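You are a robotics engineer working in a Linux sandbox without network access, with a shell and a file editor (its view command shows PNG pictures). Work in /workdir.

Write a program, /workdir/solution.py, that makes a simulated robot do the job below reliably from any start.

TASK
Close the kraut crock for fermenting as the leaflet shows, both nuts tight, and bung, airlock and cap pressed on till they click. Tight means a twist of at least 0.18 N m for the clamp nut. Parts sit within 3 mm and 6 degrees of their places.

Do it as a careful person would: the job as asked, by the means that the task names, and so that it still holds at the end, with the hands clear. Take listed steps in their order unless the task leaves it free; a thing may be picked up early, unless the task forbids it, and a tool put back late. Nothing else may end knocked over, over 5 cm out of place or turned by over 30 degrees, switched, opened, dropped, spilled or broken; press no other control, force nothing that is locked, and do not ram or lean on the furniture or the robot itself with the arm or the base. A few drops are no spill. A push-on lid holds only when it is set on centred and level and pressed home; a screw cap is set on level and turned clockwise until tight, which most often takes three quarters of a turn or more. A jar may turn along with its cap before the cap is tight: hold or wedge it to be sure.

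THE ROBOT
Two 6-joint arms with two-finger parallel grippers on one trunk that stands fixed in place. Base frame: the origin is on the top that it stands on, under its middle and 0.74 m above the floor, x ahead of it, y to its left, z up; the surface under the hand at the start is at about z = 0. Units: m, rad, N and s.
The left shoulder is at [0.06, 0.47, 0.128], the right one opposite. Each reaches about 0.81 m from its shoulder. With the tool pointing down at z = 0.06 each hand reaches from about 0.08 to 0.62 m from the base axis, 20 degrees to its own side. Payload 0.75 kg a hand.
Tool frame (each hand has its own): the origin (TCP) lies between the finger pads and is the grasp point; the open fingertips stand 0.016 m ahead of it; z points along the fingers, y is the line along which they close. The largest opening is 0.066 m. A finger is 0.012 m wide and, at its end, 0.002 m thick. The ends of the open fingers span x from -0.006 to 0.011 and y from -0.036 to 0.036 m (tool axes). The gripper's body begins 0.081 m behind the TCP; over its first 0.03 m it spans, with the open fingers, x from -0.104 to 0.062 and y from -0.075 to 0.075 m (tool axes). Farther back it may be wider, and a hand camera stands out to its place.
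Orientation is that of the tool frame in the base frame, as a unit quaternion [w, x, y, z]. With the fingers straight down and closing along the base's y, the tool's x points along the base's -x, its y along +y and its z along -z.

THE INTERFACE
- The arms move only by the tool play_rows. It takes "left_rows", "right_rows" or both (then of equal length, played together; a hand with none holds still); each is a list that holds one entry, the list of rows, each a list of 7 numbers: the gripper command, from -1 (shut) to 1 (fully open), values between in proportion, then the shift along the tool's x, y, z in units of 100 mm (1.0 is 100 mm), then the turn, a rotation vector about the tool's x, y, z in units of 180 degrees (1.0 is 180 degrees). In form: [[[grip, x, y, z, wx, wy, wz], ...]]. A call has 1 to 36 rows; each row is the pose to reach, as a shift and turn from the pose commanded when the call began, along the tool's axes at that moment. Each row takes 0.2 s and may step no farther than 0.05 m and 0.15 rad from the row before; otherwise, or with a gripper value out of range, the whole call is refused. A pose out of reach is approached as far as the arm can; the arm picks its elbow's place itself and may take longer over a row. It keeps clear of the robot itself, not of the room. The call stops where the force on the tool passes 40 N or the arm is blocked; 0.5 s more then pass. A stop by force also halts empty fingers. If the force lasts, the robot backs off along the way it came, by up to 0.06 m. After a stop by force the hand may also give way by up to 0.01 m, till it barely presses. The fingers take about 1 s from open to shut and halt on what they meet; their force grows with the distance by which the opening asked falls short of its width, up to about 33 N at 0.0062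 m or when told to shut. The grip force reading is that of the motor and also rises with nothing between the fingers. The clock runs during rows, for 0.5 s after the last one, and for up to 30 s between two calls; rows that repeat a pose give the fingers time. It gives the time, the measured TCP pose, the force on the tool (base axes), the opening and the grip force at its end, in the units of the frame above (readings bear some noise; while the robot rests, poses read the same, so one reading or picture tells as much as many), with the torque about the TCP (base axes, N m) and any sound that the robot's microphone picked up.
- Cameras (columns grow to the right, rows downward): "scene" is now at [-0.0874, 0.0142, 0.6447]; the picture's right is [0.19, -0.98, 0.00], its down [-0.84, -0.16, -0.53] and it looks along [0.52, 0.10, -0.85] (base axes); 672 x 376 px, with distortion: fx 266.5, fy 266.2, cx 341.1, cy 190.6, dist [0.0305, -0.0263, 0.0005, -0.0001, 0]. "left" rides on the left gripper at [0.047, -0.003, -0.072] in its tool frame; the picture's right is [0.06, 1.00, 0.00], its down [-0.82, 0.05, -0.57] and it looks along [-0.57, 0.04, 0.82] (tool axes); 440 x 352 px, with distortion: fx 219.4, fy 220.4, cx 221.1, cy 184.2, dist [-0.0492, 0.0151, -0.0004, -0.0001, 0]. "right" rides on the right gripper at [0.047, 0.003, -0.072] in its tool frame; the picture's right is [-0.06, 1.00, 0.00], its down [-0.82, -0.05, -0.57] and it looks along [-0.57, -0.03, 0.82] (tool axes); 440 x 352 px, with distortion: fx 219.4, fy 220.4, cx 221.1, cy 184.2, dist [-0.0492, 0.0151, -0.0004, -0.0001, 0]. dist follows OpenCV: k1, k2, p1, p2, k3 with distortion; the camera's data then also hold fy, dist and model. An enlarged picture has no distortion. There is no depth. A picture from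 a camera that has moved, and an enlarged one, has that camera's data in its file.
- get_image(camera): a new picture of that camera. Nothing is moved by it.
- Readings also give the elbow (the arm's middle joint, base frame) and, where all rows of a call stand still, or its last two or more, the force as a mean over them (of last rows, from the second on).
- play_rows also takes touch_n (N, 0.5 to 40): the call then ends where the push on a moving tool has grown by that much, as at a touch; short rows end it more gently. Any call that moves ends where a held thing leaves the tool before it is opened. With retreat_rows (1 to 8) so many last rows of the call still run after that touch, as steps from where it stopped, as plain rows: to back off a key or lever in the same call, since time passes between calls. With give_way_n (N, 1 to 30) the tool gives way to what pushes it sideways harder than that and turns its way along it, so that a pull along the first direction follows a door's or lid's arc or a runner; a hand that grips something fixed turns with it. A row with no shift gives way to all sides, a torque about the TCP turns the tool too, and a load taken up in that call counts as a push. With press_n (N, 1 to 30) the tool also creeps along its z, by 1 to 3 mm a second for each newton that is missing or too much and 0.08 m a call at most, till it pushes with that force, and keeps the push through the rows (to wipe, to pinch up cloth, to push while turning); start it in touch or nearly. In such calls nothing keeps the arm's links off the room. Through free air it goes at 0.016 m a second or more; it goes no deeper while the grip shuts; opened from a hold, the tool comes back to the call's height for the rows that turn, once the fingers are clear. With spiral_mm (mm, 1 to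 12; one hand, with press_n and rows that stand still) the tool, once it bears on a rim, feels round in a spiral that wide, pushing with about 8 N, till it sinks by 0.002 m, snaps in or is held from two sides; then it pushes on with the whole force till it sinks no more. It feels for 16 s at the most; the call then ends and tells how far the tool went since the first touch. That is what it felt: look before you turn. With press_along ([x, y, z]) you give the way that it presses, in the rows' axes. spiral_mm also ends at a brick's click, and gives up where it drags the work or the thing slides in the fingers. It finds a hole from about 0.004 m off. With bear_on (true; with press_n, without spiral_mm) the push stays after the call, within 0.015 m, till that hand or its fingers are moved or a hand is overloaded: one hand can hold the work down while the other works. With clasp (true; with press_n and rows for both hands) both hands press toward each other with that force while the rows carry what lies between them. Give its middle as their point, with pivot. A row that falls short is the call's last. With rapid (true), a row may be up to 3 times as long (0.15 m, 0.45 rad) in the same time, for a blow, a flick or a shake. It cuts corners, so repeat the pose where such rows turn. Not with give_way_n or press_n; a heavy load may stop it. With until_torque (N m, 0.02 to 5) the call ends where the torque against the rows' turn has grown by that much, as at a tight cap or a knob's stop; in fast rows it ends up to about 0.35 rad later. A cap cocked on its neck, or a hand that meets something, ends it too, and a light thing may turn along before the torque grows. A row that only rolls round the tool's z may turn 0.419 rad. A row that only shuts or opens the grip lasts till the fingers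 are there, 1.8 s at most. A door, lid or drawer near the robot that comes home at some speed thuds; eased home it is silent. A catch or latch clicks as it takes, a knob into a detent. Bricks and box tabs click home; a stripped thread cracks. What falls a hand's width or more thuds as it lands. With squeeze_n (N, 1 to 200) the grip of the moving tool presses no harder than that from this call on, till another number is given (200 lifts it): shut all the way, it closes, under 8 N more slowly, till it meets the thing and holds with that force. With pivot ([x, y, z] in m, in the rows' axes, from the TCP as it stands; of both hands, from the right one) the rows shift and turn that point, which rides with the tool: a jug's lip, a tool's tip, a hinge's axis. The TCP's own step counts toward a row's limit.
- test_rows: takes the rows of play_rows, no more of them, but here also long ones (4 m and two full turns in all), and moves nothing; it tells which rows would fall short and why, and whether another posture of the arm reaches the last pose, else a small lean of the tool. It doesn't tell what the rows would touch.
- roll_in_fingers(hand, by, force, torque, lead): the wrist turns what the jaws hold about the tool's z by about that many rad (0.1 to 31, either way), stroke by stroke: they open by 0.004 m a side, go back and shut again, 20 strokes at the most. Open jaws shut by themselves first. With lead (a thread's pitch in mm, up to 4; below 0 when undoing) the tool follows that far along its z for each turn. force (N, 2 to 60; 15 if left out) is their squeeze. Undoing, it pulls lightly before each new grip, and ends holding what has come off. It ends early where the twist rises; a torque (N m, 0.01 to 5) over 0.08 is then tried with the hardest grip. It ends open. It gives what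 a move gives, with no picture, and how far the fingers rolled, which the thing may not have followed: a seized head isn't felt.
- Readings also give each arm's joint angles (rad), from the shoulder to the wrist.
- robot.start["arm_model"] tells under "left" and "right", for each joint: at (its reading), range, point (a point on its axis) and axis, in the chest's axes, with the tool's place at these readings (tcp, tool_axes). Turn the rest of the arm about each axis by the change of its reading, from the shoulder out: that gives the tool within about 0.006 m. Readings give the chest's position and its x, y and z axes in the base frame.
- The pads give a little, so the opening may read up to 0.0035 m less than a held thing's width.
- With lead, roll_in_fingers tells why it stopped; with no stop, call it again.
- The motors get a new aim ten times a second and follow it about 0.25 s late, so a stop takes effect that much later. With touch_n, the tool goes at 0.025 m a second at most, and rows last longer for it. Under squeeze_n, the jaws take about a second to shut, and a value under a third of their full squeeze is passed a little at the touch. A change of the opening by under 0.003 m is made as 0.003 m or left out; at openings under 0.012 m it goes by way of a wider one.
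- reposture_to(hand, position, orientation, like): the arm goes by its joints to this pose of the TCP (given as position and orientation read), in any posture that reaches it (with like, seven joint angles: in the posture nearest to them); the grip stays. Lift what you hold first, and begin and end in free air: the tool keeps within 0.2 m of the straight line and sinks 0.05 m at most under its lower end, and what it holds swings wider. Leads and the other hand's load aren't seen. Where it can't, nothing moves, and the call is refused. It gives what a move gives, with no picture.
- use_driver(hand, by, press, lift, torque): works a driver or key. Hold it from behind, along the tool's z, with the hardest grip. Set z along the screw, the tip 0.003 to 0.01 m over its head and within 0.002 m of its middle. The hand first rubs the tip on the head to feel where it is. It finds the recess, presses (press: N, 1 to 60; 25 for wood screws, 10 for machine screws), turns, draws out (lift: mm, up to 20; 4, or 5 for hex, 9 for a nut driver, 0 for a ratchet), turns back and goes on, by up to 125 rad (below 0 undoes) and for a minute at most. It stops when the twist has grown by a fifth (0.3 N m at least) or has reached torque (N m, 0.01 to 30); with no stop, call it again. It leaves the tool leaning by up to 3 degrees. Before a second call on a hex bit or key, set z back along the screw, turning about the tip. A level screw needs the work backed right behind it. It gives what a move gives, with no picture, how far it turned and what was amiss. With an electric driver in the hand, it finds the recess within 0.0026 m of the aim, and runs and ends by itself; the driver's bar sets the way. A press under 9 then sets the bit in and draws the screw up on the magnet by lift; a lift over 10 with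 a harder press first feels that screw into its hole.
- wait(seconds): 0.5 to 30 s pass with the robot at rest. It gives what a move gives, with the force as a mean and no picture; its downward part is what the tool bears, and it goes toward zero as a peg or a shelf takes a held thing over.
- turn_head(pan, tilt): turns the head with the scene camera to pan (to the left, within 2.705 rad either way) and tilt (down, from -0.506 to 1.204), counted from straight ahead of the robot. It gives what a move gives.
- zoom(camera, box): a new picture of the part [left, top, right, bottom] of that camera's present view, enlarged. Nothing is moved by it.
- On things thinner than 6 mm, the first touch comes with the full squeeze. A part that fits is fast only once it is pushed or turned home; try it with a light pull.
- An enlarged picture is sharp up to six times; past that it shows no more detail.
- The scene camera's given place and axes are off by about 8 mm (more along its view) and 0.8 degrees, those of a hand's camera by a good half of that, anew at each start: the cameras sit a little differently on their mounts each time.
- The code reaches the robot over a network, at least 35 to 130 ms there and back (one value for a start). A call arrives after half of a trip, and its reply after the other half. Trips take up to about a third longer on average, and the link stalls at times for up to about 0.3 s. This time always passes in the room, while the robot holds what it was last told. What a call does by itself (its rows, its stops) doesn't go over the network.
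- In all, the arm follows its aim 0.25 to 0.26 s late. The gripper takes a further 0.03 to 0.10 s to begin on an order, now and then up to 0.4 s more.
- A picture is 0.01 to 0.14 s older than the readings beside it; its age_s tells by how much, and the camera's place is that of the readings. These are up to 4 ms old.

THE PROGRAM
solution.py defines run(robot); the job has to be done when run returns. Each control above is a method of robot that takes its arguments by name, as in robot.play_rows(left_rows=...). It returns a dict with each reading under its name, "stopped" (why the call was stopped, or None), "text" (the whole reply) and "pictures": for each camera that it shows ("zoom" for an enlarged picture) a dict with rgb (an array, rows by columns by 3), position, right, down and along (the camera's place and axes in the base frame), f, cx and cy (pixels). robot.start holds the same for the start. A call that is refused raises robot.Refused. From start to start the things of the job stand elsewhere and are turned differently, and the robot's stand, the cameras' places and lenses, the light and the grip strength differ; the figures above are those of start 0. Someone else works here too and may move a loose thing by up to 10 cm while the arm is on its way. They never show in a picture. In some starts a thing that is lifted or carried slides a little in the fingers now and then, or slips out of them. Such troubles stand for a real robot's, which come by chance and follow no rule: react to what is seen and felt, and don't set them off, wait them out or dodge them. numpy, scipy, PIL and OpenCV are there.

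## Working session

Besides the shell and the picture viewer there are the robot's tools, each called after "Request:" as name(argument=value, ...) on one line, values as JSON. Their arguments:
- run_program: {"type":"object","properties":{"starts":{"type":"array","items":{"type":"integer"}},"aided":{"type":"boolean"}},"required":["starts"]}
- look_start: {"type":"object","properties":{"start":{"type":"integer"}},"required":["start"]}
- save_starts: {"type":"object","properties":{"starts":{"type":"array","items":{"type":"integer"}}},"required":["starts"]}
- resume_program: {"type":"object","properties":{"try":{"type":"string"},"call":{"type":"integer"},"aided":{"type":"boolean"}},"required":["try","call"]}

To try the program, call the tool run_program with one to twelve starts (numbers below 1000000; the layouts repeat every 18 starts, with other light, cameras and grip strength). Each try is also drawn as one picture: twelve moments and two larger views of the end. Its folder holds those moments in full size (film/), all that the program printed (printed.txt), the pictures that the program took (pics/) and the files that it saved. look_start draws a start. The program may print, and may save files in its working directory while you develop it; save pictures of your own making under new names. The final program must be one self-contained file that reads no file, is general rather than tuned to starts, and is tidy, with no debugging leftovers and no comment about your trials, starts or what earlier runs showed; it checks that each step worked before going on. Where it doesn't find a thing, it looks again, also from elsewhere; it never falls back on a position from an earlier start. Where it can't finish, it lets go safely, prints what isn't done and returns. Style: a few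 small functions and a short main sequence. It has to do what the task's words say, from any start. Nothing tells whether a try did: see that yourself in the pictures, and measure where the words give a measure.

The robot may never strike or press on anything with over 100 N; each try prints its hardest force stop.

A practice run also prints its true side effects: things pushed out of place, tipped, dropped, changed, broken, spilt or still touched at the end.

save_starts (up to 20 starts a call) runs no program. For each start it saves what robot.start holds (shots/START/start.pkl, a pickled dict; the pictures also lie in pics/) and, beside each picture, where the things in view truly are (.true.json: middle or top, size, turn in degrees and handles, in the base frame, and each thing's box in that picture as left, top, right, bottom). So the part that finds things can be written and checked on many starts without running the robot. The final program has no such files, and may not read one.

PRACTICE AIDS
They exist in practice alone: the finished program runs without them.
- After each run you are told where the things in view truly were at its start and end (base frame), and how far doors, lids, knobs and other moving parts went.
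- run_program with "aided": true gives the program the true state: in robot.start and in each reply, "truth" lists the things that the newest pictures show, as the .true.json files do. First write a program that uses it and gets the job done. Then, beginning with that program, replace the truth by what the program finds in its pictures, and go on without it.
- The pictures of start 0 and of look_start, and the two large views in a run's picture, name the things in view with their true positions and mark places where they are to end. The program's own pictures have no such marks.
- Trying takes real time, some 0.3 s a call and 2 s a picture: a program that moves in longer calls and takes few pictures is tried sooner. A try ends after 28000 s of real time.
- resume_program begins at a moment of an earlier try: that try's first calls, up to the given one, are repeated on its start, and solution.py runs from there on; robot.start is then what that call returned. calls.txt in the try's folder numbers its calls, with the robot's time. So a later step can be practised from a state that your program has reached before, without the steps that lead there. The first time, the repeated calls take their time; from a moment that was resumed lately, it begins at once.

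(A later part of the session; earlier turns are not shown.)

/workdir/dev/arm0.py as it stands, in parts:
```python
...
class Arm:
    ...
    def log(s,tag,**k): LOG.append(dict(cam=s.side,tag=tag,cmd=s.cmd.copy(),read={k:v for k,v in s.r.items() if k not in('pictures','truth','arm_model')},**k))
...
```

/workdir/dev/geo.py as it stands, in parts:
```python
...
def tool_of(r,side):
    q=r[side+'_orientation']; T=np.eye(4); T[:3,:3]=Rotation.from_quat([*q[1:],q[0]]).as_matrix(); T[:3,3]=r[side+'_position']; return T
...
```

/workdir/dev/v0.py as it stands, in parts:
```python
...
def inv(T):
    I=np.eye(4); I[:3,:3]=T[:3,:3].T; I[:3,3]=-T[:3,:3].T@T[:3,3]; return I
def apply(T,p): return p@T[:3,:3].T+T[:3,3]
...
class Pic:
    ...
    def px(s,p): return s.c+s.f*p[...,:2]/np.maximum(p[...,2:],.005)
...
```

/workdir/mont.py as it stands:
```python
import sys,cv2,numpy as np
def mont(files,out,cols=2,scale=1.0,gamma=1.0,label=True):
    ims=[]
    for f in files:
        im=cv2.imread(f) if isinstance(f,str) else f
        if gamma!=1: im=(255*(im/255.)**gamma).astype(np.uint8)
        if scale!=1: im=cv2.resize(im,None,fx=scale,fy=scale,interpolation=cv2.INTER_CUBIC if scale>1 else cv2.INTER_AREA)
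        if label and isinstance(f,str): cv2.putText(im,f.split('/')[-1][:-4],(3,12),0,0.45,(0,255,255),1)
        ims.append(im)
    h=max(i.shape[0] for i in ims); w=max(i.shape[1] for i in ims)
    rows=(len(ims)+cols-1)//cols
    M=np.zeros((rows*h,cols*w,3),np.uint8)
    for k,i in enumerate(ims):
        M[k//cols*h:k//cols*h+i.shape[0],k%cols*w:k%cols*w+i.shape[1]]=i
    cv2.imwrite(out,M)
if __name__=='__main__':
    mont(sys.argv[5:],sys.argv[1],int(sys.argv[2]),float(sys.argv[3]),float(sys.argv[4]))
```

Request:
run_program(starts=[0])

```text
start 0: the program ran to its end; ended at 56 s after 99 calls; force stops 0; side effects: none; picture: runs/010_start0/film.png
truly, at the start (base frame, m): kraut crock middle [0.299, 0.114, 0.075], turned -105.0 degrees; pressing grid middle [0.235, 0.333, 0.019], turned 171.0 degrees; weight stone middle [0.457, 0.386, 0.016], turned -103.0 degrees; weight stone middle [0.472, 0.165, 0.016], turned 37.0 degrees; rubber seal middle [0.405, 0.564, 0.004], turned 166.0 degrees; crock lid middle [0.376, -0.151, 0.013], turned -91.0 degrees; airlock bell middle [0.497, 0.054, 0.015], turned -60.0 degrees; clamp nut middle [0.069, 0.177, 0.008], turned -13.0 degrees; clamp nut middle [0.422, 0.051, 0.008], turned 4.0 degrees; rubber bung middle [0.267, -0.229, 0.012], turned -174.0 degrees; airlock cup middle [0.155, 0.061, 0.017], turned -36.0 degrees; dust cap middle [0.149, -0.288, 0.006], turned -39.0 degrees; airlock holder middle [0.235, -0.07, 0.012], turned -90.0 degrees; kraut crock leaflet middle [0.644, 0.1, 0.133], turned -90.0 degrees
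truly, at the end (base frame, m): kraut crock middle [0.299, 0.114, 0.075], turned -105.0 degrees; pressing grid middle [0.235, 0.333, 0.019], turned 171.0 degrees; weight stone middle [0.457, 0.386, 0.016], turned -103.0 degrees; weight stone middle [0.472, 0.165, 0.016], turned 37.0 degrees; rubber seal middle [0.405, 0.564, 0.004], turned 166.0 degrees; crock lid middle [0.376, -0.151, 0.013], turned -91.0 degrees; airlock bell middle [0.497, 0.054, 0.015], turned -60.0 degrees; clamp nut middle [0.069, 0.177, 0.008], turned -13.0 degrees; clamp nut middle [0.422, 0.051, 0.008], turned 4.0 degrees; rubber bung middle [0.267, -0.229, 0.012], turned -174.0 degrees; airlock cup middle [0.155, 0.061, 0.017], turned -36.0 degrees; dust cap middle [0.149, -0.288, 0.006], turned -39.0 degrees; airlock holder middle [0.235, -0.07, 0.012], turned -90.0 degrees
{'stopped': None, 'text': "right hand would fall short: row 2, 4 (row 2: the arm would meet the robot's body; short by 0.033 m and 0.0 rad; no clear posture reaches the last pose from here; it does with the tool turned by [0.0, 0.262, 0.0] rad about the base axes)", 'right hand would fall short': "row 2, 4 (row 2: the arm would meet the robot's body; short by 0.033 m and 0.0 rad; no clear posture reaches the last pose from here; it does with the tool turned by [0.0, 0.262, 0.0] rad about the base axes)", 'pictures': {}}
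```

```bash
cd /workdir; cat > tmp/t9.py <<'E'
import sys; sys.path[:0]=['dev','.']
from geo import *; import pickle,re,glob
from mont import mont
d=sorted(glob.glob('runs/*'))[-1]
O=pickle.load(open(d+'/rows.pkl','rb'))
for k in range(0,len(O),9):
    print(O[k][:3],[ (lambda m:(round(.31-.02*int(m.group(1)),2),m.group(2)[:22]) if m else None)(re.search(r'\(row (\d+): (?:the arm would meet )?([^;]*)',o[4])) for o in O[k:k+9]])
ims=[]
for l in pickle.load(open(d+'/log.pkl','rb')):
    if 'pic' not in l: continue
    p=Pic(l['pic']); T=inv(p.T)@tool_of(l['read'],'right'); im=(255*(p.rgb[...,::-1]/255.)**.45).astype(np.uint8); im=cv2.resize(im,None,fx=2,fy=2)
    ax=0 if abs(T[0,0])>abs(T[0,1]) else 1
    for a in np.arange(-.14,.141,.02):
        for z in np.arange(-.2,.021,.02):
            P=np.zeros(3);P[ax]=a;P[2]=z; u,v=p.px(apply(T,P))*2
            cv2.circle(im,(int(u),int(v)),4 if abs(a)+abs(z)<1e-6 else 2,(0,0,255) if abs(a)<1e-6 or abs(z+.08)<1e-6 else (0,255,255),-1)
    ims.append(im[:,250:1050])
mont(ims,'tmp/a.png',2,.9)
E
rm -f tmp/a.png; python3 tmp/t9.py
```

```text
(0.02, 0, 0) [(0.27, "the robot's body"), (0.27, "the robot's body"), (0.27, "the robot's body"), (0.19, "the robot's body"), (0.17, "the robot's body"), (0.15, "the robot's body"), (0.17, "the robot's body"), (0.27, 'the arm is stretched'), (0.27, 'the arm is stretched')]
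(0.02, 0, 1.57) [(0.27, "the robot's body"), (0.27, "the robot's body"), (0.27, "the robot's body"), (0.19, "the robot's body"), (0.17, "the robot's body"), (0.15, "the robot's body"), (0.17, "the robot's body"), (0.27, 'the arm is stretched'), (0.27, 'the arm is stretched')]
(0.12, 0, 0) [(0.27, "the robot's body"), (0.27, "the robot's body"), (0.27, "the robot's body"), (0.19, "the robot's body"), (0.17, "the robot's body"), (0.15, "the robot's body"), (0.17, "the robot's body"), (0.27, 'the arm is stretched'), (0.27, 'the arm is stretched')]
(0.12, 0, 1.57) [(0.27, "the robot's body"), (0.27, "the robot's body"), (0.27, "the robot's body"), (0.19, "the robot's body"), (0.17, "the robot's body"), (0.15, "the robot's body"), (0.17, "the robot's body"), (0.27, 'the arm is stretched'), (0.27, 'the arm is stretched')]
(0.25, 0, 0) [(0.27, "the robot's body"), (0.27, "the robot's body"), (0.27, "the robot's body"), (0.19, "the robot's body"), (0.17, "the robot's body"), (0.15, "the robot's body"), (0.27, 'joint 5 at its end (1 '), (0.27, 'the arm is stretched'), (0.27, 'the arm is stretched')]
(0.25, 0, 1.57) [(0.27, "the robot's body"), (0.27, "the robot's body"), (0.27, "the robot's body"), (0.19, "the robot's body"), (0.17, "the robot's body"), (0.15, "the robot's body"), (0.27, 'the arm is stretched'), (0.27, 'the arm is stretched'), (0.27, 'the arm is stretched')]
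(0.02, 0.5, 0) [(0.27, "the robot's body"), (0.27, "the robot's body"), (0.19, "the robot's body"), (0.09, "the robot's body"), (0.07, "the robot's body"), None, (0.27, 'joint 6 at its end (1 '), (0.27, 'joint 5 at its end (1 '), (0.27, 'joint 5 at its end (1 ')]
(0.02, 0.5, 1.57) [(0.27, "the robot's body"), (0.27, "the robot's body"), (0.25, 'joint 6 at its end (1 '), (0.13, 'joint 6 at its end (1 '), (0.09, "the robot's body"), (0.07, "the robot's body"), (0.27, 'the arm is stretched'), (0.27, 'joint 5 at its end (1 '), (0.27, 'joint 5 at its end (1 ')]
```

View /workdir/tmp/a.png

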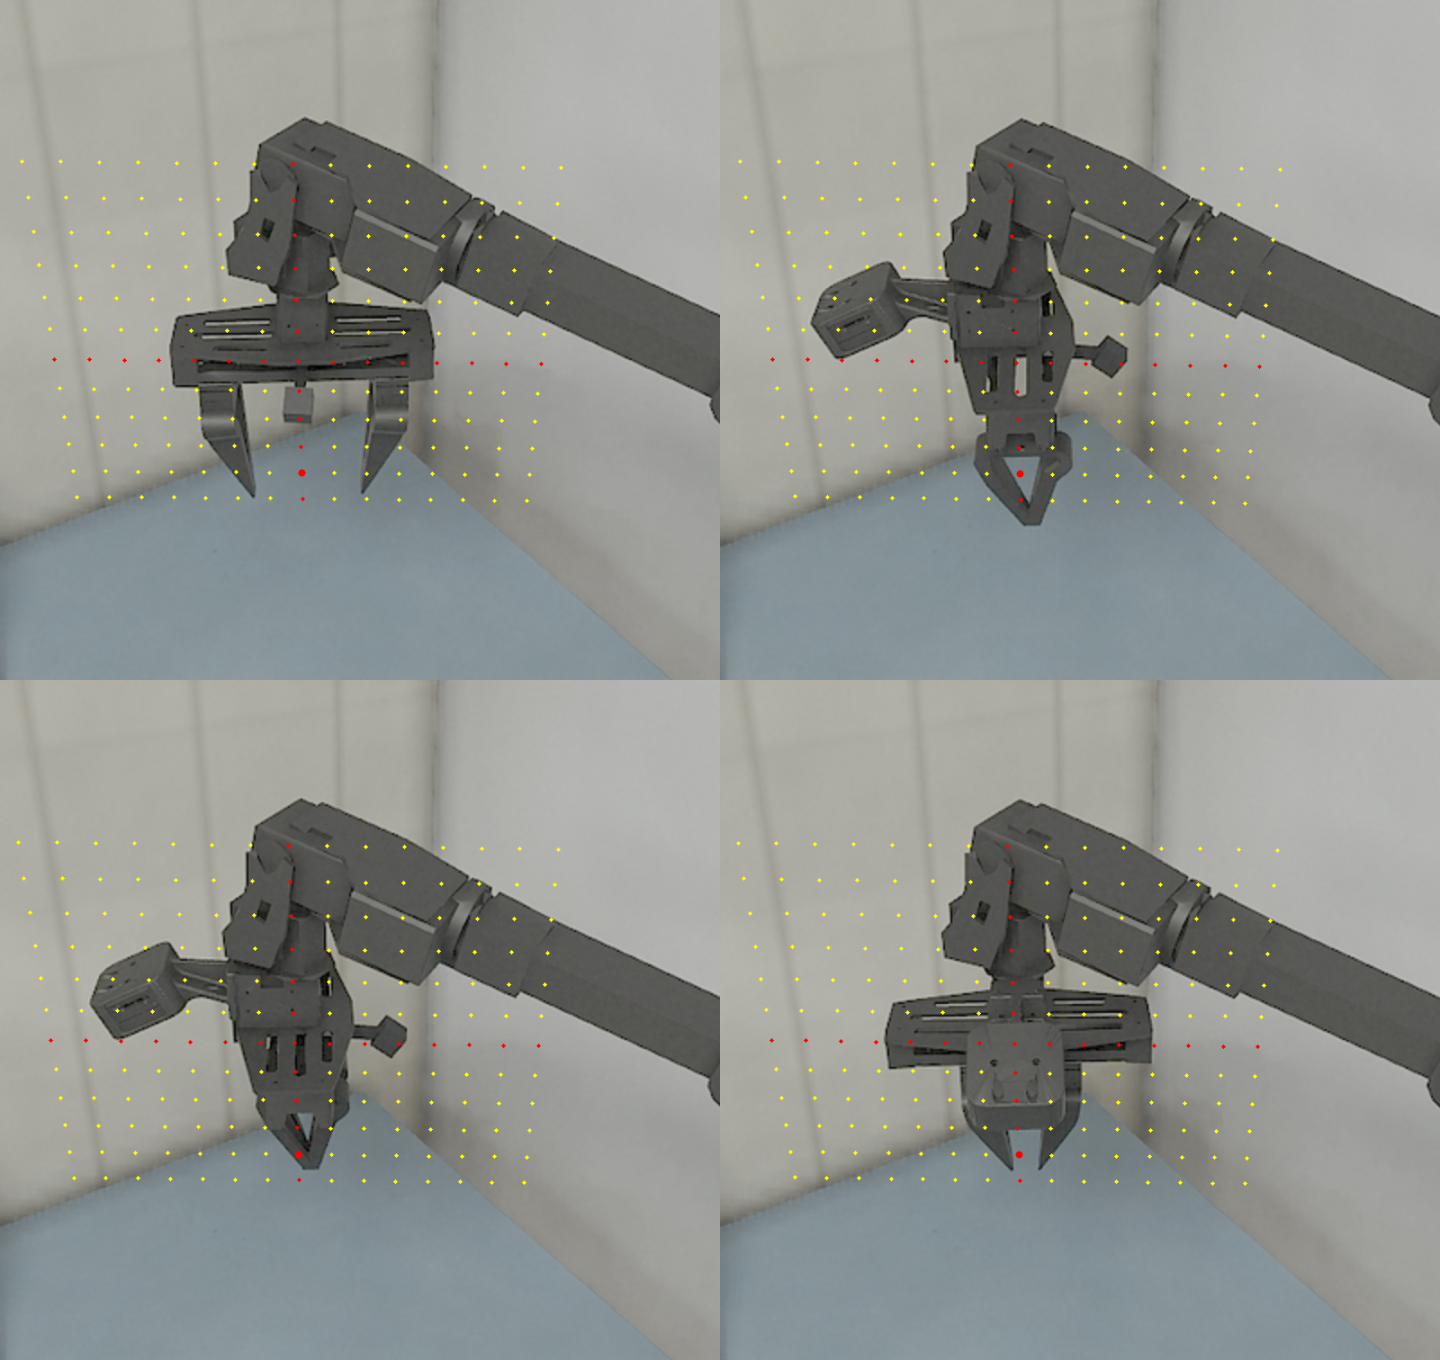

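```bash
cd /workdir && cat dev/v0.py
```

```text
import numpy as np, cv2
from scipy.spatial.transform import Rotation
MM=1e-3
def frame(p=(0,0,0), turn=(0,0,0)):
    T=np.eye(4); T[:3,:3]=Rotation.from_rotvec(turn).as_matrix(); T[:3,3]=p; return T
def nudge(x): return frame(x[:3],x[3:6])
def inv(T):
    I=np.eye(4); I[:3,:3]=T[:3,:3].T; I[:3,3]=-T[:3,:3].T@T[:3,3]; return I
def apply(T,p): return p@T[:3,:3].T+T[:3,3]
def twist(T): return np.r_[T[:3,3],Rotation.from_matrix(T[:3,:3]).as_rotvec()]
def unit(v): return v/np.maximum(np.linalg.norm(v,axis=-1,keepdims=True),1e-12)
def divide(points,step,size=1):
    points=np.array(points,float)
    parts=[np.linspace(a,b,int(np.linalg.norm((b-a)*size)/step+1.37),endpoint=False) for a,b in zip(points,points[1:])]
    return np.vstack(parts+[points[-1:]])
def lathe(profile,at=(0,0)):
    r,z=divide(profile,5).T
    a=np.linspace(0,2*np.pi,32 if r.max()<5 else 56 if r.max()<30 else 112,endpoint=False)
    return np.stack([at[0]+np.outer(r,np.cos(a)),at[1]+np.outer(r,np.sin(a)),np.outer(z,a*0+1)],-1)
def prism(outline,z0,z1,bevel=0):
    ring=divide([*outline,outline[0]],3)[:-1]; mid=ring.mean(0); size=np.ptp(ring,axis=0).min()/2
    prof=[(0,z0),(1,z0),(1,z1-bevel),(1-bevel/size,z1),(0,z1)] if bevel else [(0,z0),(1,z0),(1,z1),(0,z1)]
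    s,z=divide(prof,5,np.array([size,1])).T
    return np.dstack([mid+s[:,None,None]*(ring-mid),np.outer(z,np.ones(len(ring)))])
def box(x0,x1,y,z0,z1,bevel=0): return prism([(x0,-y),(x1,-y),(x1,y),(x0,y)],z0,z1,bevel)
class Shape:
    def __init__(s,*lofts):
        quads,edges=[],[]
        for v in lofts:
            v=v*MM; w=np.roll(v,-1,1)
            q=np.stack([v[:-1],w[:-1],w[1:],v[1:]],2)
            n=unit(np.cross(q[:,:,2]-q[:,:,0],q[:,:,3]-q[:,:,1]))
            quads.append(np.concatenate([q,n[:,:,None]],2).reshape(-1,5,3))
            edges.append(np.stack([v[1:-1],w[1:-1],n[:-1],n[1:]],2).reshape(-1,4,3))
            edges.append(np.stack([v[:-1],v[1:],np.roll(n,1,1),n],2).reshape(-1,4,3))
        q=np.vstack(quads); s.quads,s.normals=q[:,:4],q[:,4]
        e=np.vstack(edges); bend=(e[:,2]*e[:,3]).sum(1); e,bend=e[bend<.99999],bend[bend<.99999]
        s.points,s.along,s.faces,s.sharp=e[:,:2].mean(1),e[:,1]-e[:,0],e[:,2:],bend<0.3
class Pic:
    def __init__(s,p):
        s.T=np.eye(4); s.T[:3]=np.array([p[k] for k in('right','down','along','position')]).T
        s.T[:3,:3]=Rotation.from_matrix(s.T[:3,:3]).as_matrix()
        s.f,s.c,s.rgb=p['f'],np.array([p['cx'],p['cy']]),p['rgb']
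        s.lab=cv2.GaussianBlur(cv2.cvtColor(s.rgb.astype(np.float32)/255,cv2.COLOR_RGB2Lab),(0,0),.6)*np.float32([1,1.5,1.5])
    def px(s,p): return s.c+s.f*p[...,:2]/np.maximum(p[...,2:],.005)
def depth_map(pic,things):
    D=np.full(pic.rgb.shape[:2],9,np.float32); Q=[]
    for sh,T in things:
        q=apply(T,sh.quads); front=((sh.normals@T[:3,:3].T)*q[:,0]).sum(1)<0
        Q.append(q[front&(q[...,2].min(1)>.01)])
    Q=np.vstack(Q); z=Q[...,2].mean(1); uv=np.rint(pic.px(Q)*8).astype(np.int32)
    for i in np.argsort(-z): cv2.fillConvexPoly(D,uv[i],float(z[i]),8,3)
    return D
def visible(pic,sh,T,D):
    p=apply(T,sh.points); front=(sh.faces*(inv(T)[:3,3]-sh.points)[:,None]).sum(2)>0
    uv=pic.px(p); h,w=D.shape
    ok=((front[:,0]!=front[:,1])|(sh.sharp&front.all(1)))&(p[:,2]>.01)&(uv>3).all(1)&(uv<(w-4,h-4)).all(1)
    i=np.flatnonzero(ok); u,v=np.rint(uv[i]).astype(int).T
    return i[p[i,2]<cv2.dilate(D,np.ones((3,3)))[v,u]+.004]
def sample(img,uv): 
    uv=uv.astype(np.float32); return cv2.remap(img,uv[...,0],uv[...,1],cv2.INTER_LINEAR,borderMode=cv2.BORDER_REPLICATE)
def match(pic,sh,T,i,reach):
    uv=pic.px(apply(T,sh.points[i])); t=unit(pic.px(apply(T,sh.points[i]+sh.along[i]*.1))-uv); n=t[:,::-1]*(1,-1)
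    s=np.arange(-2*reach-3,2*reach+4)/2
    prof=sum(sample(pic.lab,(uv+k*t)[:,None]+s[:,None]*n[:,None]) for k in(-1.5,0,1.5))/3
    g=np.linalg.norm(prof[:,2:]-prof[:,:-2],axis=2); s=s[1:-1]
    peak=(g[:,1:-1]>=g[:,2:])&(g[:,1:-1]>g[:,:-2])
    k=np.argmax(peak*g[:,1:-1]*np.exp(-(s[1:-1]/reach)**2),1)+1; r=np.arange(len(i))
    a,b,c=g[r,k-1],g[r,k],g[r,k+1]
    off=s[k]+.25*(a-c)/np.minimum(a-2*b+c,-1e-6)
    w=peak[r,k-1]*b**2/(b**2+25)
    return uv+np.clip(off,-reach-2,reach+2)[:,None]*n,n,w
def fit(scene,sigma,reaches,x=None,block=None):
    """scene(x) -> [(pic,[(shape,T_cam)...])]"""
    sigma=np.array(sigma,float); x=np.zeros(len(sigma)) if x is None else x.copy()
    for it,reach in enumerate(reaches):
        M=[]
        for pic,things in scene(x):
            D=depth_map(pic,things)
            if block: D[block(pic)]=0
            for sh,T in things:
                i=visible(pic,sh,T,D); M.append((i,*match(pic,sh,T,i,reach)) if len(i) else None)
        def res(x):
            fl=[(pic,sh,T) for pic,th in scene(x) for sh,T in th]
            return np.concatenate([((pic.px(apply(T,sh.points[m[0]]))-m[1])*m[2]).sum(1) for (pic,sh,T),m in zip(fl,M) if m])
        w0=np.concatenate([m[3] for m in M if m]); r0=res(x)
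        J=np.stack([(res(x+1e-3*sigma*e)-r0)*1e3 for e in np.eye(len(x))],1); d=np.zeros(len(x))
        for k in range(8):
            sc=max(.35,reach/3*.75**k)
            r=r0+J@d; w=w0/(1+(r/sc)**2)**2/(1+sc*sc)
            H=J.T@(w[:,None]*J)+np.eye(len(x))
            d=-np.linalg.solve(H,J.T@(w*r0)+x/sigma)
        x=x+d*sigma
    r=r0+J@d
    return x,dict(sd=np.sqrt(np.diag(np.linalg.inv(H)))*sigma,good=np.mean((abs(r)<.8)&(w0>.2)),n=len(r))
def overlay(pic,things,scale=2,gamma=.75):
    im=cv2.resize((255*(pic.rgb[...,::-1]/255.)**gamma).astype(np.uint8),None,fx=scale,fy=scale,interpolation=cv2.INTER_CUBIC)
    D=depth_map(pic,things)
    for sh,T in things:
        for u,v in (pic.px(apply(T,sh.points[visible(pic,sh,T,D)]))+.5)*scale-.5: cv2.circle(im,(int(round(u*8)),int(round(v*8))),6,(0,255,0),-1,cv2.LINE_AA,3)
    return im
```

```bash
cd /workdir && cat dev/geo.py dev/kin0.py dev/arm0.py && cat mont.py && ls runs tmp
```

```text
from v0 import *
P0=dict(
crock=dict(ri=53.3,rl=56,zl=123.4,zf=118.8,rf=66.5,fb=3,zb=106,rb=62,zk=76,lx=94,ly=14,lz0=105,lz1=115,sx=80,sr=3,sz=149),
lid=dict(r=69,t=11.7,rb=22,zb=25.7,rh=10,lx=94,ly=17,hx=80,hr=3.5),
grid=dict(r=51,t=4,rp=7,z=38,h1=20,h2=39,hr=3),
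stone=dict(r=50,d=9,t=16,kx=28.2,kr=7.5,z=31),
seal=dict(ro=66,ri=57.4,t=7.5),
nut=dict(r=13.9,t=14.8,rh=3),
bung=dict(r=15,z0=12,z=23,rs=9.5,rs0=8.5,rh=5),
bell=dict(r=10.7,z=29.3),
cap=dict(r=20,z=11),
cup=dict(r=16.5,z0=19,z=59,rs=5,zr=34,ri=14),
holder=dict(x=60,y=25,t=24,x1=-30,r1=10.5,x2=30,r2=5.5))
def hole(r,z,at,deep=4): return lathe([(r+.4,z+.01),(r,z),(r,z-deep)],at)
def crock(ri,rl,zl,zf,rf,fb,zb,rb,zk,lx,ly,lz0,lz1,sx,sr,sz):
    return Shape(lathe([(rb-7,0),(rb,16),(rb,zb-14),(rb-2,zb-4),(rf-1,zb+1),(rf,zb+4),(rf,zf-fb),(rf-.3*fb,zf-.3*fb),(rf-fb,zf),(rl,zf),(rl,zl),(ri,zl),(ri,zk),(0,zk)]),
      box(60,lx,ly,lz0,lz1,1),box(-lx,-60,ly,lz0,lz1,1),*[lathe([(sr,lz1),(sr,sz-.6),(sr-.6,sz),(0,sz)],(s*sx,0)) for s in(-1,1)])
def lid(r,t,rb,zb,rh,lx,ly,hx,hr):
    a=np.arcsin(ly/r); arc=np.linspace(a,np.pi-a,45); half=np.vstack([[(lx,-ly),(lx,ly)],np.c_[r*np.cos(arc),r*np.sin(arc)]])
    return Shape(prism(np.vstack([half,-half]),0,t),lathe([(rb,t),(rb,zb),(rh,zb),(rh,t)]),hole(hr,t,(hx,0)),hole(hr,t,(-hx,0)))
def grid(r,t,rp,z,h1,h2,hr): return Shape(lathe([(0,0),(r,0),(r,t),(rp,t),(rp,z-2),(rp-.6,z-.6),(rp-2,z),(0,z)]))
def stone(r,d,t,kx,kr,z):
    a=np.linspace(np.arcsin(d/r),np.pi-np.arcsin(d/r),50)
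    return Shape(prism(np.c_[r*np.cos(a),r*np.sin(a)],0,t,1),lathe([(kr,t),(kr,z-2),(kr-.6,z-.6),(kr-2,z),(0,z)],(0,kx)))
def seal(ro,ri,t): return Shape(lathe([(ri,t/2),(ri,0),(ro,0),(ro,t),(ri,t),(ri,t/2)]))
def nut(r,t,rh): return Shape(lathe([(0,0),(r,0),(r,t),(rh,t),(rh,t-5)]))
def bung(r,z0,z,rs,rs0,rh): return Shape(lathe([(0,0),(rs0,0),(rs,z0),(r,z0),(r,z-.8),(r-.8,z),(rh,z),(rh,z-5)]))
def bell(r,z): return Shape(lathe([(0,0),(r,0),(r,z-1),(r-1,z),(0,z)]))
def cap(r,z): return Shape(lathe([(0,0),(r,0),(r,z-1),(r-1,z),(0,z)]))
def cup(r,z0,z,rs,zr,ri): return Shape(lathe([(0,0),(rs-1,0),(rs,2),(rs,z0),(r-1,z0),(r,z0+1),(r,z),(ri,z),(ri,z0+3)]))
def holder(x,y,t,x1,r1,x2,r2): return Shape(box(-x,x,y,0,t),hole(r1,t,(x1,0)),hole(r2,t,(x2,0)))
def make(n,**k): return globals()[n](**{**P0[n],**k})
def true_pose(t):
    n=t['name'].split()[-1]; c=t['centre']; T=frame([c[0],c[1],0],[0,0,np.radians(t['yaw'])])
    if n=='stone': T=T@frame([0,-.0295,0])
    if n=='cup': T=T@frame([0,0,.0165],[0,np.pi/2,0])@frame([0,0,-.0295])
    return n,T

def undist(p):
    if 'dist' not in p: return p
    K=np.array([[p['f'],0,p['cx']],[0,p['fy'],p['cy']],[0,0,1]]); K2=K.copy(); K2[1,1]=p['f']
    return {**p,'rgb':cv2.undistort(p['rgb'],K,np.array(p['dist']),None,K2)}
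def tool_of(r,side):
    q=r[side+'_orientation']; T=np.eye(4); T[:3,:3]=Rotation.from_quat([*q[1:],q[0]]).as_matrix(); T[:3,3]=r[side+'_position']; return T
def dark(pic):
    m=(pic.lab[...,0]<24)&(np.hypot(pic.lab[...,1],pic.lab[...,2])<9)
    m=cv2.morphologyEx(m.astype(np.uint8),cv2.MORPH_OPEN,np.ones((5,5)))
    n,lab,st,_=cv2.connectedComponentsWithStats(m)
    keep=st[:,4]>3000; keep[0]=False
    return cv2.dilate(keep[lab].astype(np.uint8),np.ones((9,9)))>0
P0['finger']=dict(xa=-6,xb=6,yt=2,z1=-20,xa1=-9,xb1=14,xo1=20,yo1=14,xc1=-6,yi=0,yi1=0)
def finger(xa,xb,yt,z1,xa1,xb1,xo1,yo1,xc1,yi,yi1):
    tip=np.array([(xa,yi,16),(xb,yi,16),(xb,yt,16),(xa,yt,16)],float); root=np.array([(xa1,yi1,z1),(xb1,yi1,z1),(xo1,yo1,z1),(xc1,yo1*.7,z1)],float)
    def ring(c): return np.vstack([np.linspace(a,b,n,endpoint=False) for a,b,n in zip(c,np.roll(c,-1,0),(12,3,3,3))])
    v=np.concatenate([np.linspace(ring(root),ring(tip),25),[ring(tip)*0+tip.mean(0)]])
    out=[Shape(v),Shape(v[:,::-1]*(1,-1,1))]
    for s in out: s.sharp[:]=False
    return out
from v0 import *
class Kin:
    def __init__(s,start,side):
        m=start['arm_model'][side]; k=[0,1,3,4,5,6]
        s.at=np.array(m['at'])[k]; s.axis=unit(np.array(m['axis'])[k]); s.point=np.array(m['point'])[k]+start['chest position']; s.range=np.array(m['range'])[k]
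        s.home=np.eye(4); s.home[:3,:3]=Rotation.from_matrix(np.array(m['tool_axes']).T).as_matrix(); s.home[:3,3]=np.array(m['tcp'])+start['chest position']
    def fk(s,q,full=False):
        T=np.eye(4); A=[];P=[]
        for a,p,d in zip(s.axis,s.point,q-s.at):
            A.append(T[:3,:3]@a);P.append(apply(T,p))
            S=frame(turn=a*d); S[:3,3]=p-S[:3,:3]@p; T=T@S
        T=T@s.home
        return (T,np.array(A),np.array(P)) if full else T
    def jac(s,q):
        T,A,P=s.fk(q,True); return T,np.vstack([np.cross(A,T[:3,3]-P).T,A.T])
    def ik(s,G,q):
        q=q.copy()
        for _ in range(5):
            T,J=s.jac(q); e=np.r_[G[:3,3]-T[:3,3],Rotation.from_matrix(G[:3,:3]@T[:3,:3].T).as_rotvec()]
            q+=np.linalg.solve(J.T@J+1e-8*np.eye(6),J.T@e)
        return q
def q_of(r,side): return np.array(r[side+'_joint angles'])[[0,1,3,4,5,6]]
import pickle
DOWN=frame(turn=(0,np.pi,0))
def pose(p,yaw=0,lean=0,az=None):
    az=yaw if az is None else az
    return frame(p,(0,0,az))@frame(turn=(0,-lean,0))@frame(turn=(0,0,yaw-az))@DOWN
def tool_of(r,side):
    q=r[side+'_orientation']; T=np.eye(4); T[:3,:3]=Rotation.from_quat([*q[1:],q[0]]).as_matrix(); T[:3,3]=r[side+'_position']; return T
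LOG=[]
class Arm:
    def __init__(s,robot,side):
        s.robot,s.side,s.grip=robot,side,1; s.r=robot.start; s.cmd=tool_of(s.r,side); s.K=Kin(s.r,side)
    def go(s,G,hold=0,tag='',**kw):
        d=twist(inv(s.cmd)@G); n=max(1,int(np.ceil(max(np.linalg.norm(d[:3])/.04,np.linalg.norm(d[3:])/.14))))
        rows=[[s.grip,*map(float,np.r_[d[:3]*10,d[3:]/np.pi]*k/n)] for k in range(1,n+1)]
        s.r=s.robot.play_rows(**{s.side+'_rows':[rows+rows[-1:]*hold]},**kw); s.cmd=G.copy(); s.log(tag)
    def log(s,tag,**k): LOG.append(dict(cam=s.side,tag=tag,cmd=s.cmd.copy(),read={k:v for k,v in s.r.items() if k not in('pictures','truth','arm_model')},**k))
    def wait(s,t=1,tag='wait'): s.r=s.robot.wait(seconds=t); s.log(tag)
    def pic(s,box=(0,0,440,352),tag='pic'): s.log(tag,pic=s.robot.zoom(camera=s.side,box=list(box))['pictures']['zoom'])
import sys,cv2,numpy as np
def mont(files,out,cols=2,scale=1.0,gamma=1.0,label=True):
    ims=[]
    for f in files:
        im=cv2.imread(f) if isinstance(f,str) else f
        if gamma!=1: im=(255*(im/255.)**gamma).astype(np.uint8)
        if scale!=1: im=cv2.resize(im,None,fx=scale,fy=scale,interpolation=cv2.INTER_CUBIC if scale>1 else cv2.INTER_AREA)
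        if label and isinstance(f,str): cv2.putText(im,f.split('/')[-1][:-4],(3,12),0,0.45,(0,255,255),1)
        ims.append(im)
    h=max(i.shape[0] for i in ims); w=max(i.shape[1] for i in ims)
    rows=(len(ims)+cols-1)//cols
    M=np.zeros((rows*h,cols*w,3),np.uint8)
    for k,i in enumerate(ims):
        M[k//cols*h:k//cols*h+i.shape[0],k%cols*w:k%cols*w+i.shape[1]]=i
    cv2.imwrite(out,M)
if __name__=='__main__':
    mont(sys.argv[5:],sys.argv[1],int(sys.argv[2]),float(sys.argv[3]),float(sys.argv[4]))
runs:
002_start0
003_start0
004_start0
005_start0
006_start0
007_start0
008_start0
009_start0
010_start0

tmp:
C.pkl
a.png
b.png
hand.pkl
hand7.pkl
t1.py
t2.py
t3.py
t4.py
t5.py
t6.py
t7.py
t8.py
t9.py
```

View /workdir/start0/pics/000_scene.png

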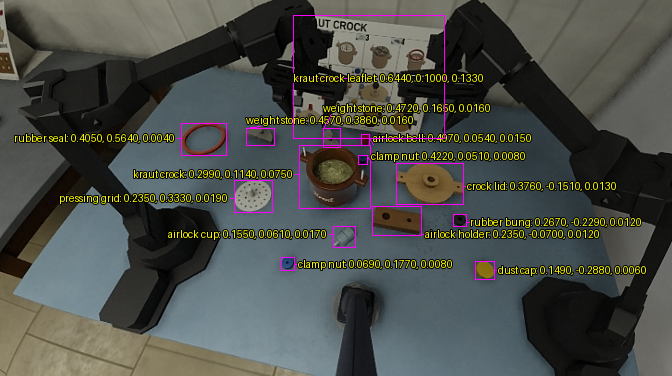

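```bash
cd /workdir && ls shots/0/pics runs/00*/pics | head -80; python3 - <<'E'
import json,pickle
t=json.load(open('shots/0/pics/000_scene.true.json'))
print(json.dumps(t)[:1800])
s=pickle.load(open('shots/0/start.pkl','rb'))
print(s.keys())
print(s['arm_model'])
E
```

```text
runs/002_start0/pics:
000_left.json
000_left.png
000_right.json
000_right.png
000_scene.json
000_scene.png
003_scene.json
003_scene.png
004_zoom.json
004_zoom.png
005_zoom.json
005_zoom.png
006_zoom.json
006_zoom.png
007_zoom.json
007_zoom.png
008_zoom.json
008_zoom.png

runs/003_start0/pics:
000_left.json
000_left.png
000_right.json
000_right.png
000_scene.json
000_scene.png
003_zoom.json
003_zoom.png
004_zoom.json
004_zoom.png
005_zoom.json
005_zoom.png
006_zoom.json
006_zoom.png
007_zoom.json
007_zoom.png
008_zoom.json
008_zoom.png
009_zoom.json
009_zoom.png
010_zoom.json
010_zoom.png
011_zoom.json
011_zoom.png
012_zoom.json
012_zoom.png
013_zoom.json
013_zoom.png
014_zoom.json
014_zoom.png
015_zoom.json
015_zoom.png

runs/004_start0/pics:
000_left.json
000_left.png
000_right.json
000_right.png
000_scene.json
000_scene.png
007_left.json
007_left.png
008_zoom.json
008_zoom.png
009_zoom.json
009_zoom.png
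014_left.json
014_left.png
015_zoom.json
015_zoom.png
016_zoom.json
016_zoom.png
022_left.json
022_left.png
023_zoom.json
023_zoom.png
024_zoom.json
024_zoom.png
030_left.json
{"time_s": 0.0, "things": [{"name": "kraut crock", "centre": [0.299, 0.114, 0.075], "size": [0.188, 0.133, 0.149], "yaw": -105.0, "tilt": 0, "foot_top_z": [0.0, 0.149], "box": [299, 145, 370, 208]}, {"name": "pressing grid", "centre": [0.235, 0.333, 0.019], "size": [0.102, 0.102, 0.038], "yaw": 171.0, "tilt": 0, "foot_top_z": [0.0, 0.038], "box": [234, 180, 272, 212]}, {"name": "weight stone", "centre": [0.457, 0.386, 0.016], "size": [0.098, 0.041, 0.031], "yaw": -103.0, "tilt": 0, "foot_top_z": [0.0, 0.031], "box": [246, 128, 274, 145]}, {"name": "weight stone", "centre": [0.472, 0.165, 0.016], "size": [0.098, 0.041, 0.031], "yaw": 37.0, "tilt": 0, "foot_top_z": [0.0, 0.031], "box": [323, 128, 340, 147]}, {"name": "rubber seal", "centre": [0.405, 0.564, 0.004], "size": [0.132, 0.132, 0.008], "yaw": 166.0, "tilt": 0, "foot_top_z": [0.0, 0.008], "box": [181, 123, 226, 155]}, {"name": "crock lid", "centre": [0.376, -0.151, 0.013], "size": [0.188, 0.138, 0.026], "yaw": -91.0, "tilt": 0, "foot_top_z": [0.0, 0.026], "box": [396, 163, 463, 204]}, {"name": "airlock bell", "centre": [0.497, 0.054, 0.015], "size": [0.022, 0.022, 0.029], "yaw": -60.0, "tilt": 0, "foot_top_z": [0.0, 0.029], "box": [361, 134, 369, 145]}, {"name": "clamp nut", "centre": [0.069, 0.177, 0.008], "size": [0.028, 0.028, 0.015], "yaw": -13.0, "tilt": 0, "foot_top_z": [0.0, 0.015], "box": [281, 257, 294, 270]}, {"name": "clamp nut", "centre": [0.422, 0.051, 0.008], "size": [0.028, 0.028, 0.015], "yaw": 4.0, "tilt": 0, "foot_top_z": [0.0, 0.015], "box": [358, 155, 367, 164]}, {"name": "rubber bung", "centre": [0.267, -0.229, 0.012], "size":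 [0.03, 0.03, 0.023], "yaw": -174.0, "tilt": 0, "foot_top_z": [0.0, 0.023], "box": [453, 214, 466, 226]}, {"name": "airlock cup", "centre": [0.155, 0.061, 0.017], "size":
dict_keys(['stopped', 'text', 'clock', 'left_position', 'left_orientation', 'left_force', 'left_moment', 'left_grip_width', 'left_grasp_force', 'left_joint angles', 'left_elbow', 'right_position', 'right_orientation', 'right_force', 'right_moment', 'right_grip_width', 'right_grasp_force', 'right_joint angles', 'right_elbow', 'chest position', 'chest axes', 'head pan, tilt', 'pictures', 'arm_model'])
{'left': {'at': [0.87633, 0.13631, 0.0, 1.31109, 0.00017, 1.70676, 0.87424], 'range': [[-3.05433, 3.05433], [-1.81514, 1.22173], [0.0, 0.0], [0.03491, 3.10669], [-3.05433, 3.05433], [-1.8326, 2.19911], [-3.05433, 3.05433]], 'point': [[0.06, 0.47, -0.048], [0.06, 0.47, 0.0], [0.06, 0.47, 0.0], [0.1239, 0.3933, 0.2892], [0.2509, 0.2408, 0.3138], [0.3144, 0.1646, 0.3261], [0.3135, 0.1656, 0.2214]], 'axis': [[0.0, 0.0, -1.0], [0.7684, 0.64, 0.0], [0.0, 0.0, 0.0], [0.7684, 0.64, 0.0], [-0.6351, 0.7625, -0.1231], [0.7684, 0.64, -0.0001], [0.0082, -0.0096, 0.9999]], 'slides': [False, False, False, False, False, False, False], 'tcp': [0.3128, 0.1665, 0.1264], 'tool_axes': [[-1.0, 0.0013, 0.0074], [0.0014, 1.0, 0.0096], [-0.0074, 0.0096, -0.9999]]}, 'right': {'at': [0.93864, 0.51435, 0.0, 0.74054, 0.00087, 1.90014, 0.93602], 'range': [[-3.05433, 3.05433], [-1.81514, 1.22173], [0.0, 0.0], [0.03491, 3.10669], [-3.05433, 3.05433], [-1.8326, 2.19911], [-3.05433, 3.05433]], 'point': [[0.06, -0.47, -0.048], [0.06, -0.47, 0.0], [0.06, -0.47, 0.0], [0.1779, -0.3091, 0.2319], [0.2902, -0.1557, 0.294], [0.3464, -0.0791, 0.3251], [0.3455, -0.0801, 0.2203]], 'axis': [[0.0, 0.0, 1.0], [-0.8067, 0.5909, 0.0], [0.0, 0.0, 0.0], [-0.8067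, 0.5909, 0.0], [0.5617, 0.7668, 0.3106], [-0.8069, 0.5907, 0.0008], [-0.0086, -0.0104, -0.9999]], 'slides': [False, False, False, False, False, False, False], 'tcp': [0.3447, -0.0811, 0.1254], 'tool_axes': [[-1.0, -0.0019, 0.0078], [-0.002, 0.9999, -0.0104], [-0.0078, -0.0104, -0.9999]]}}
```

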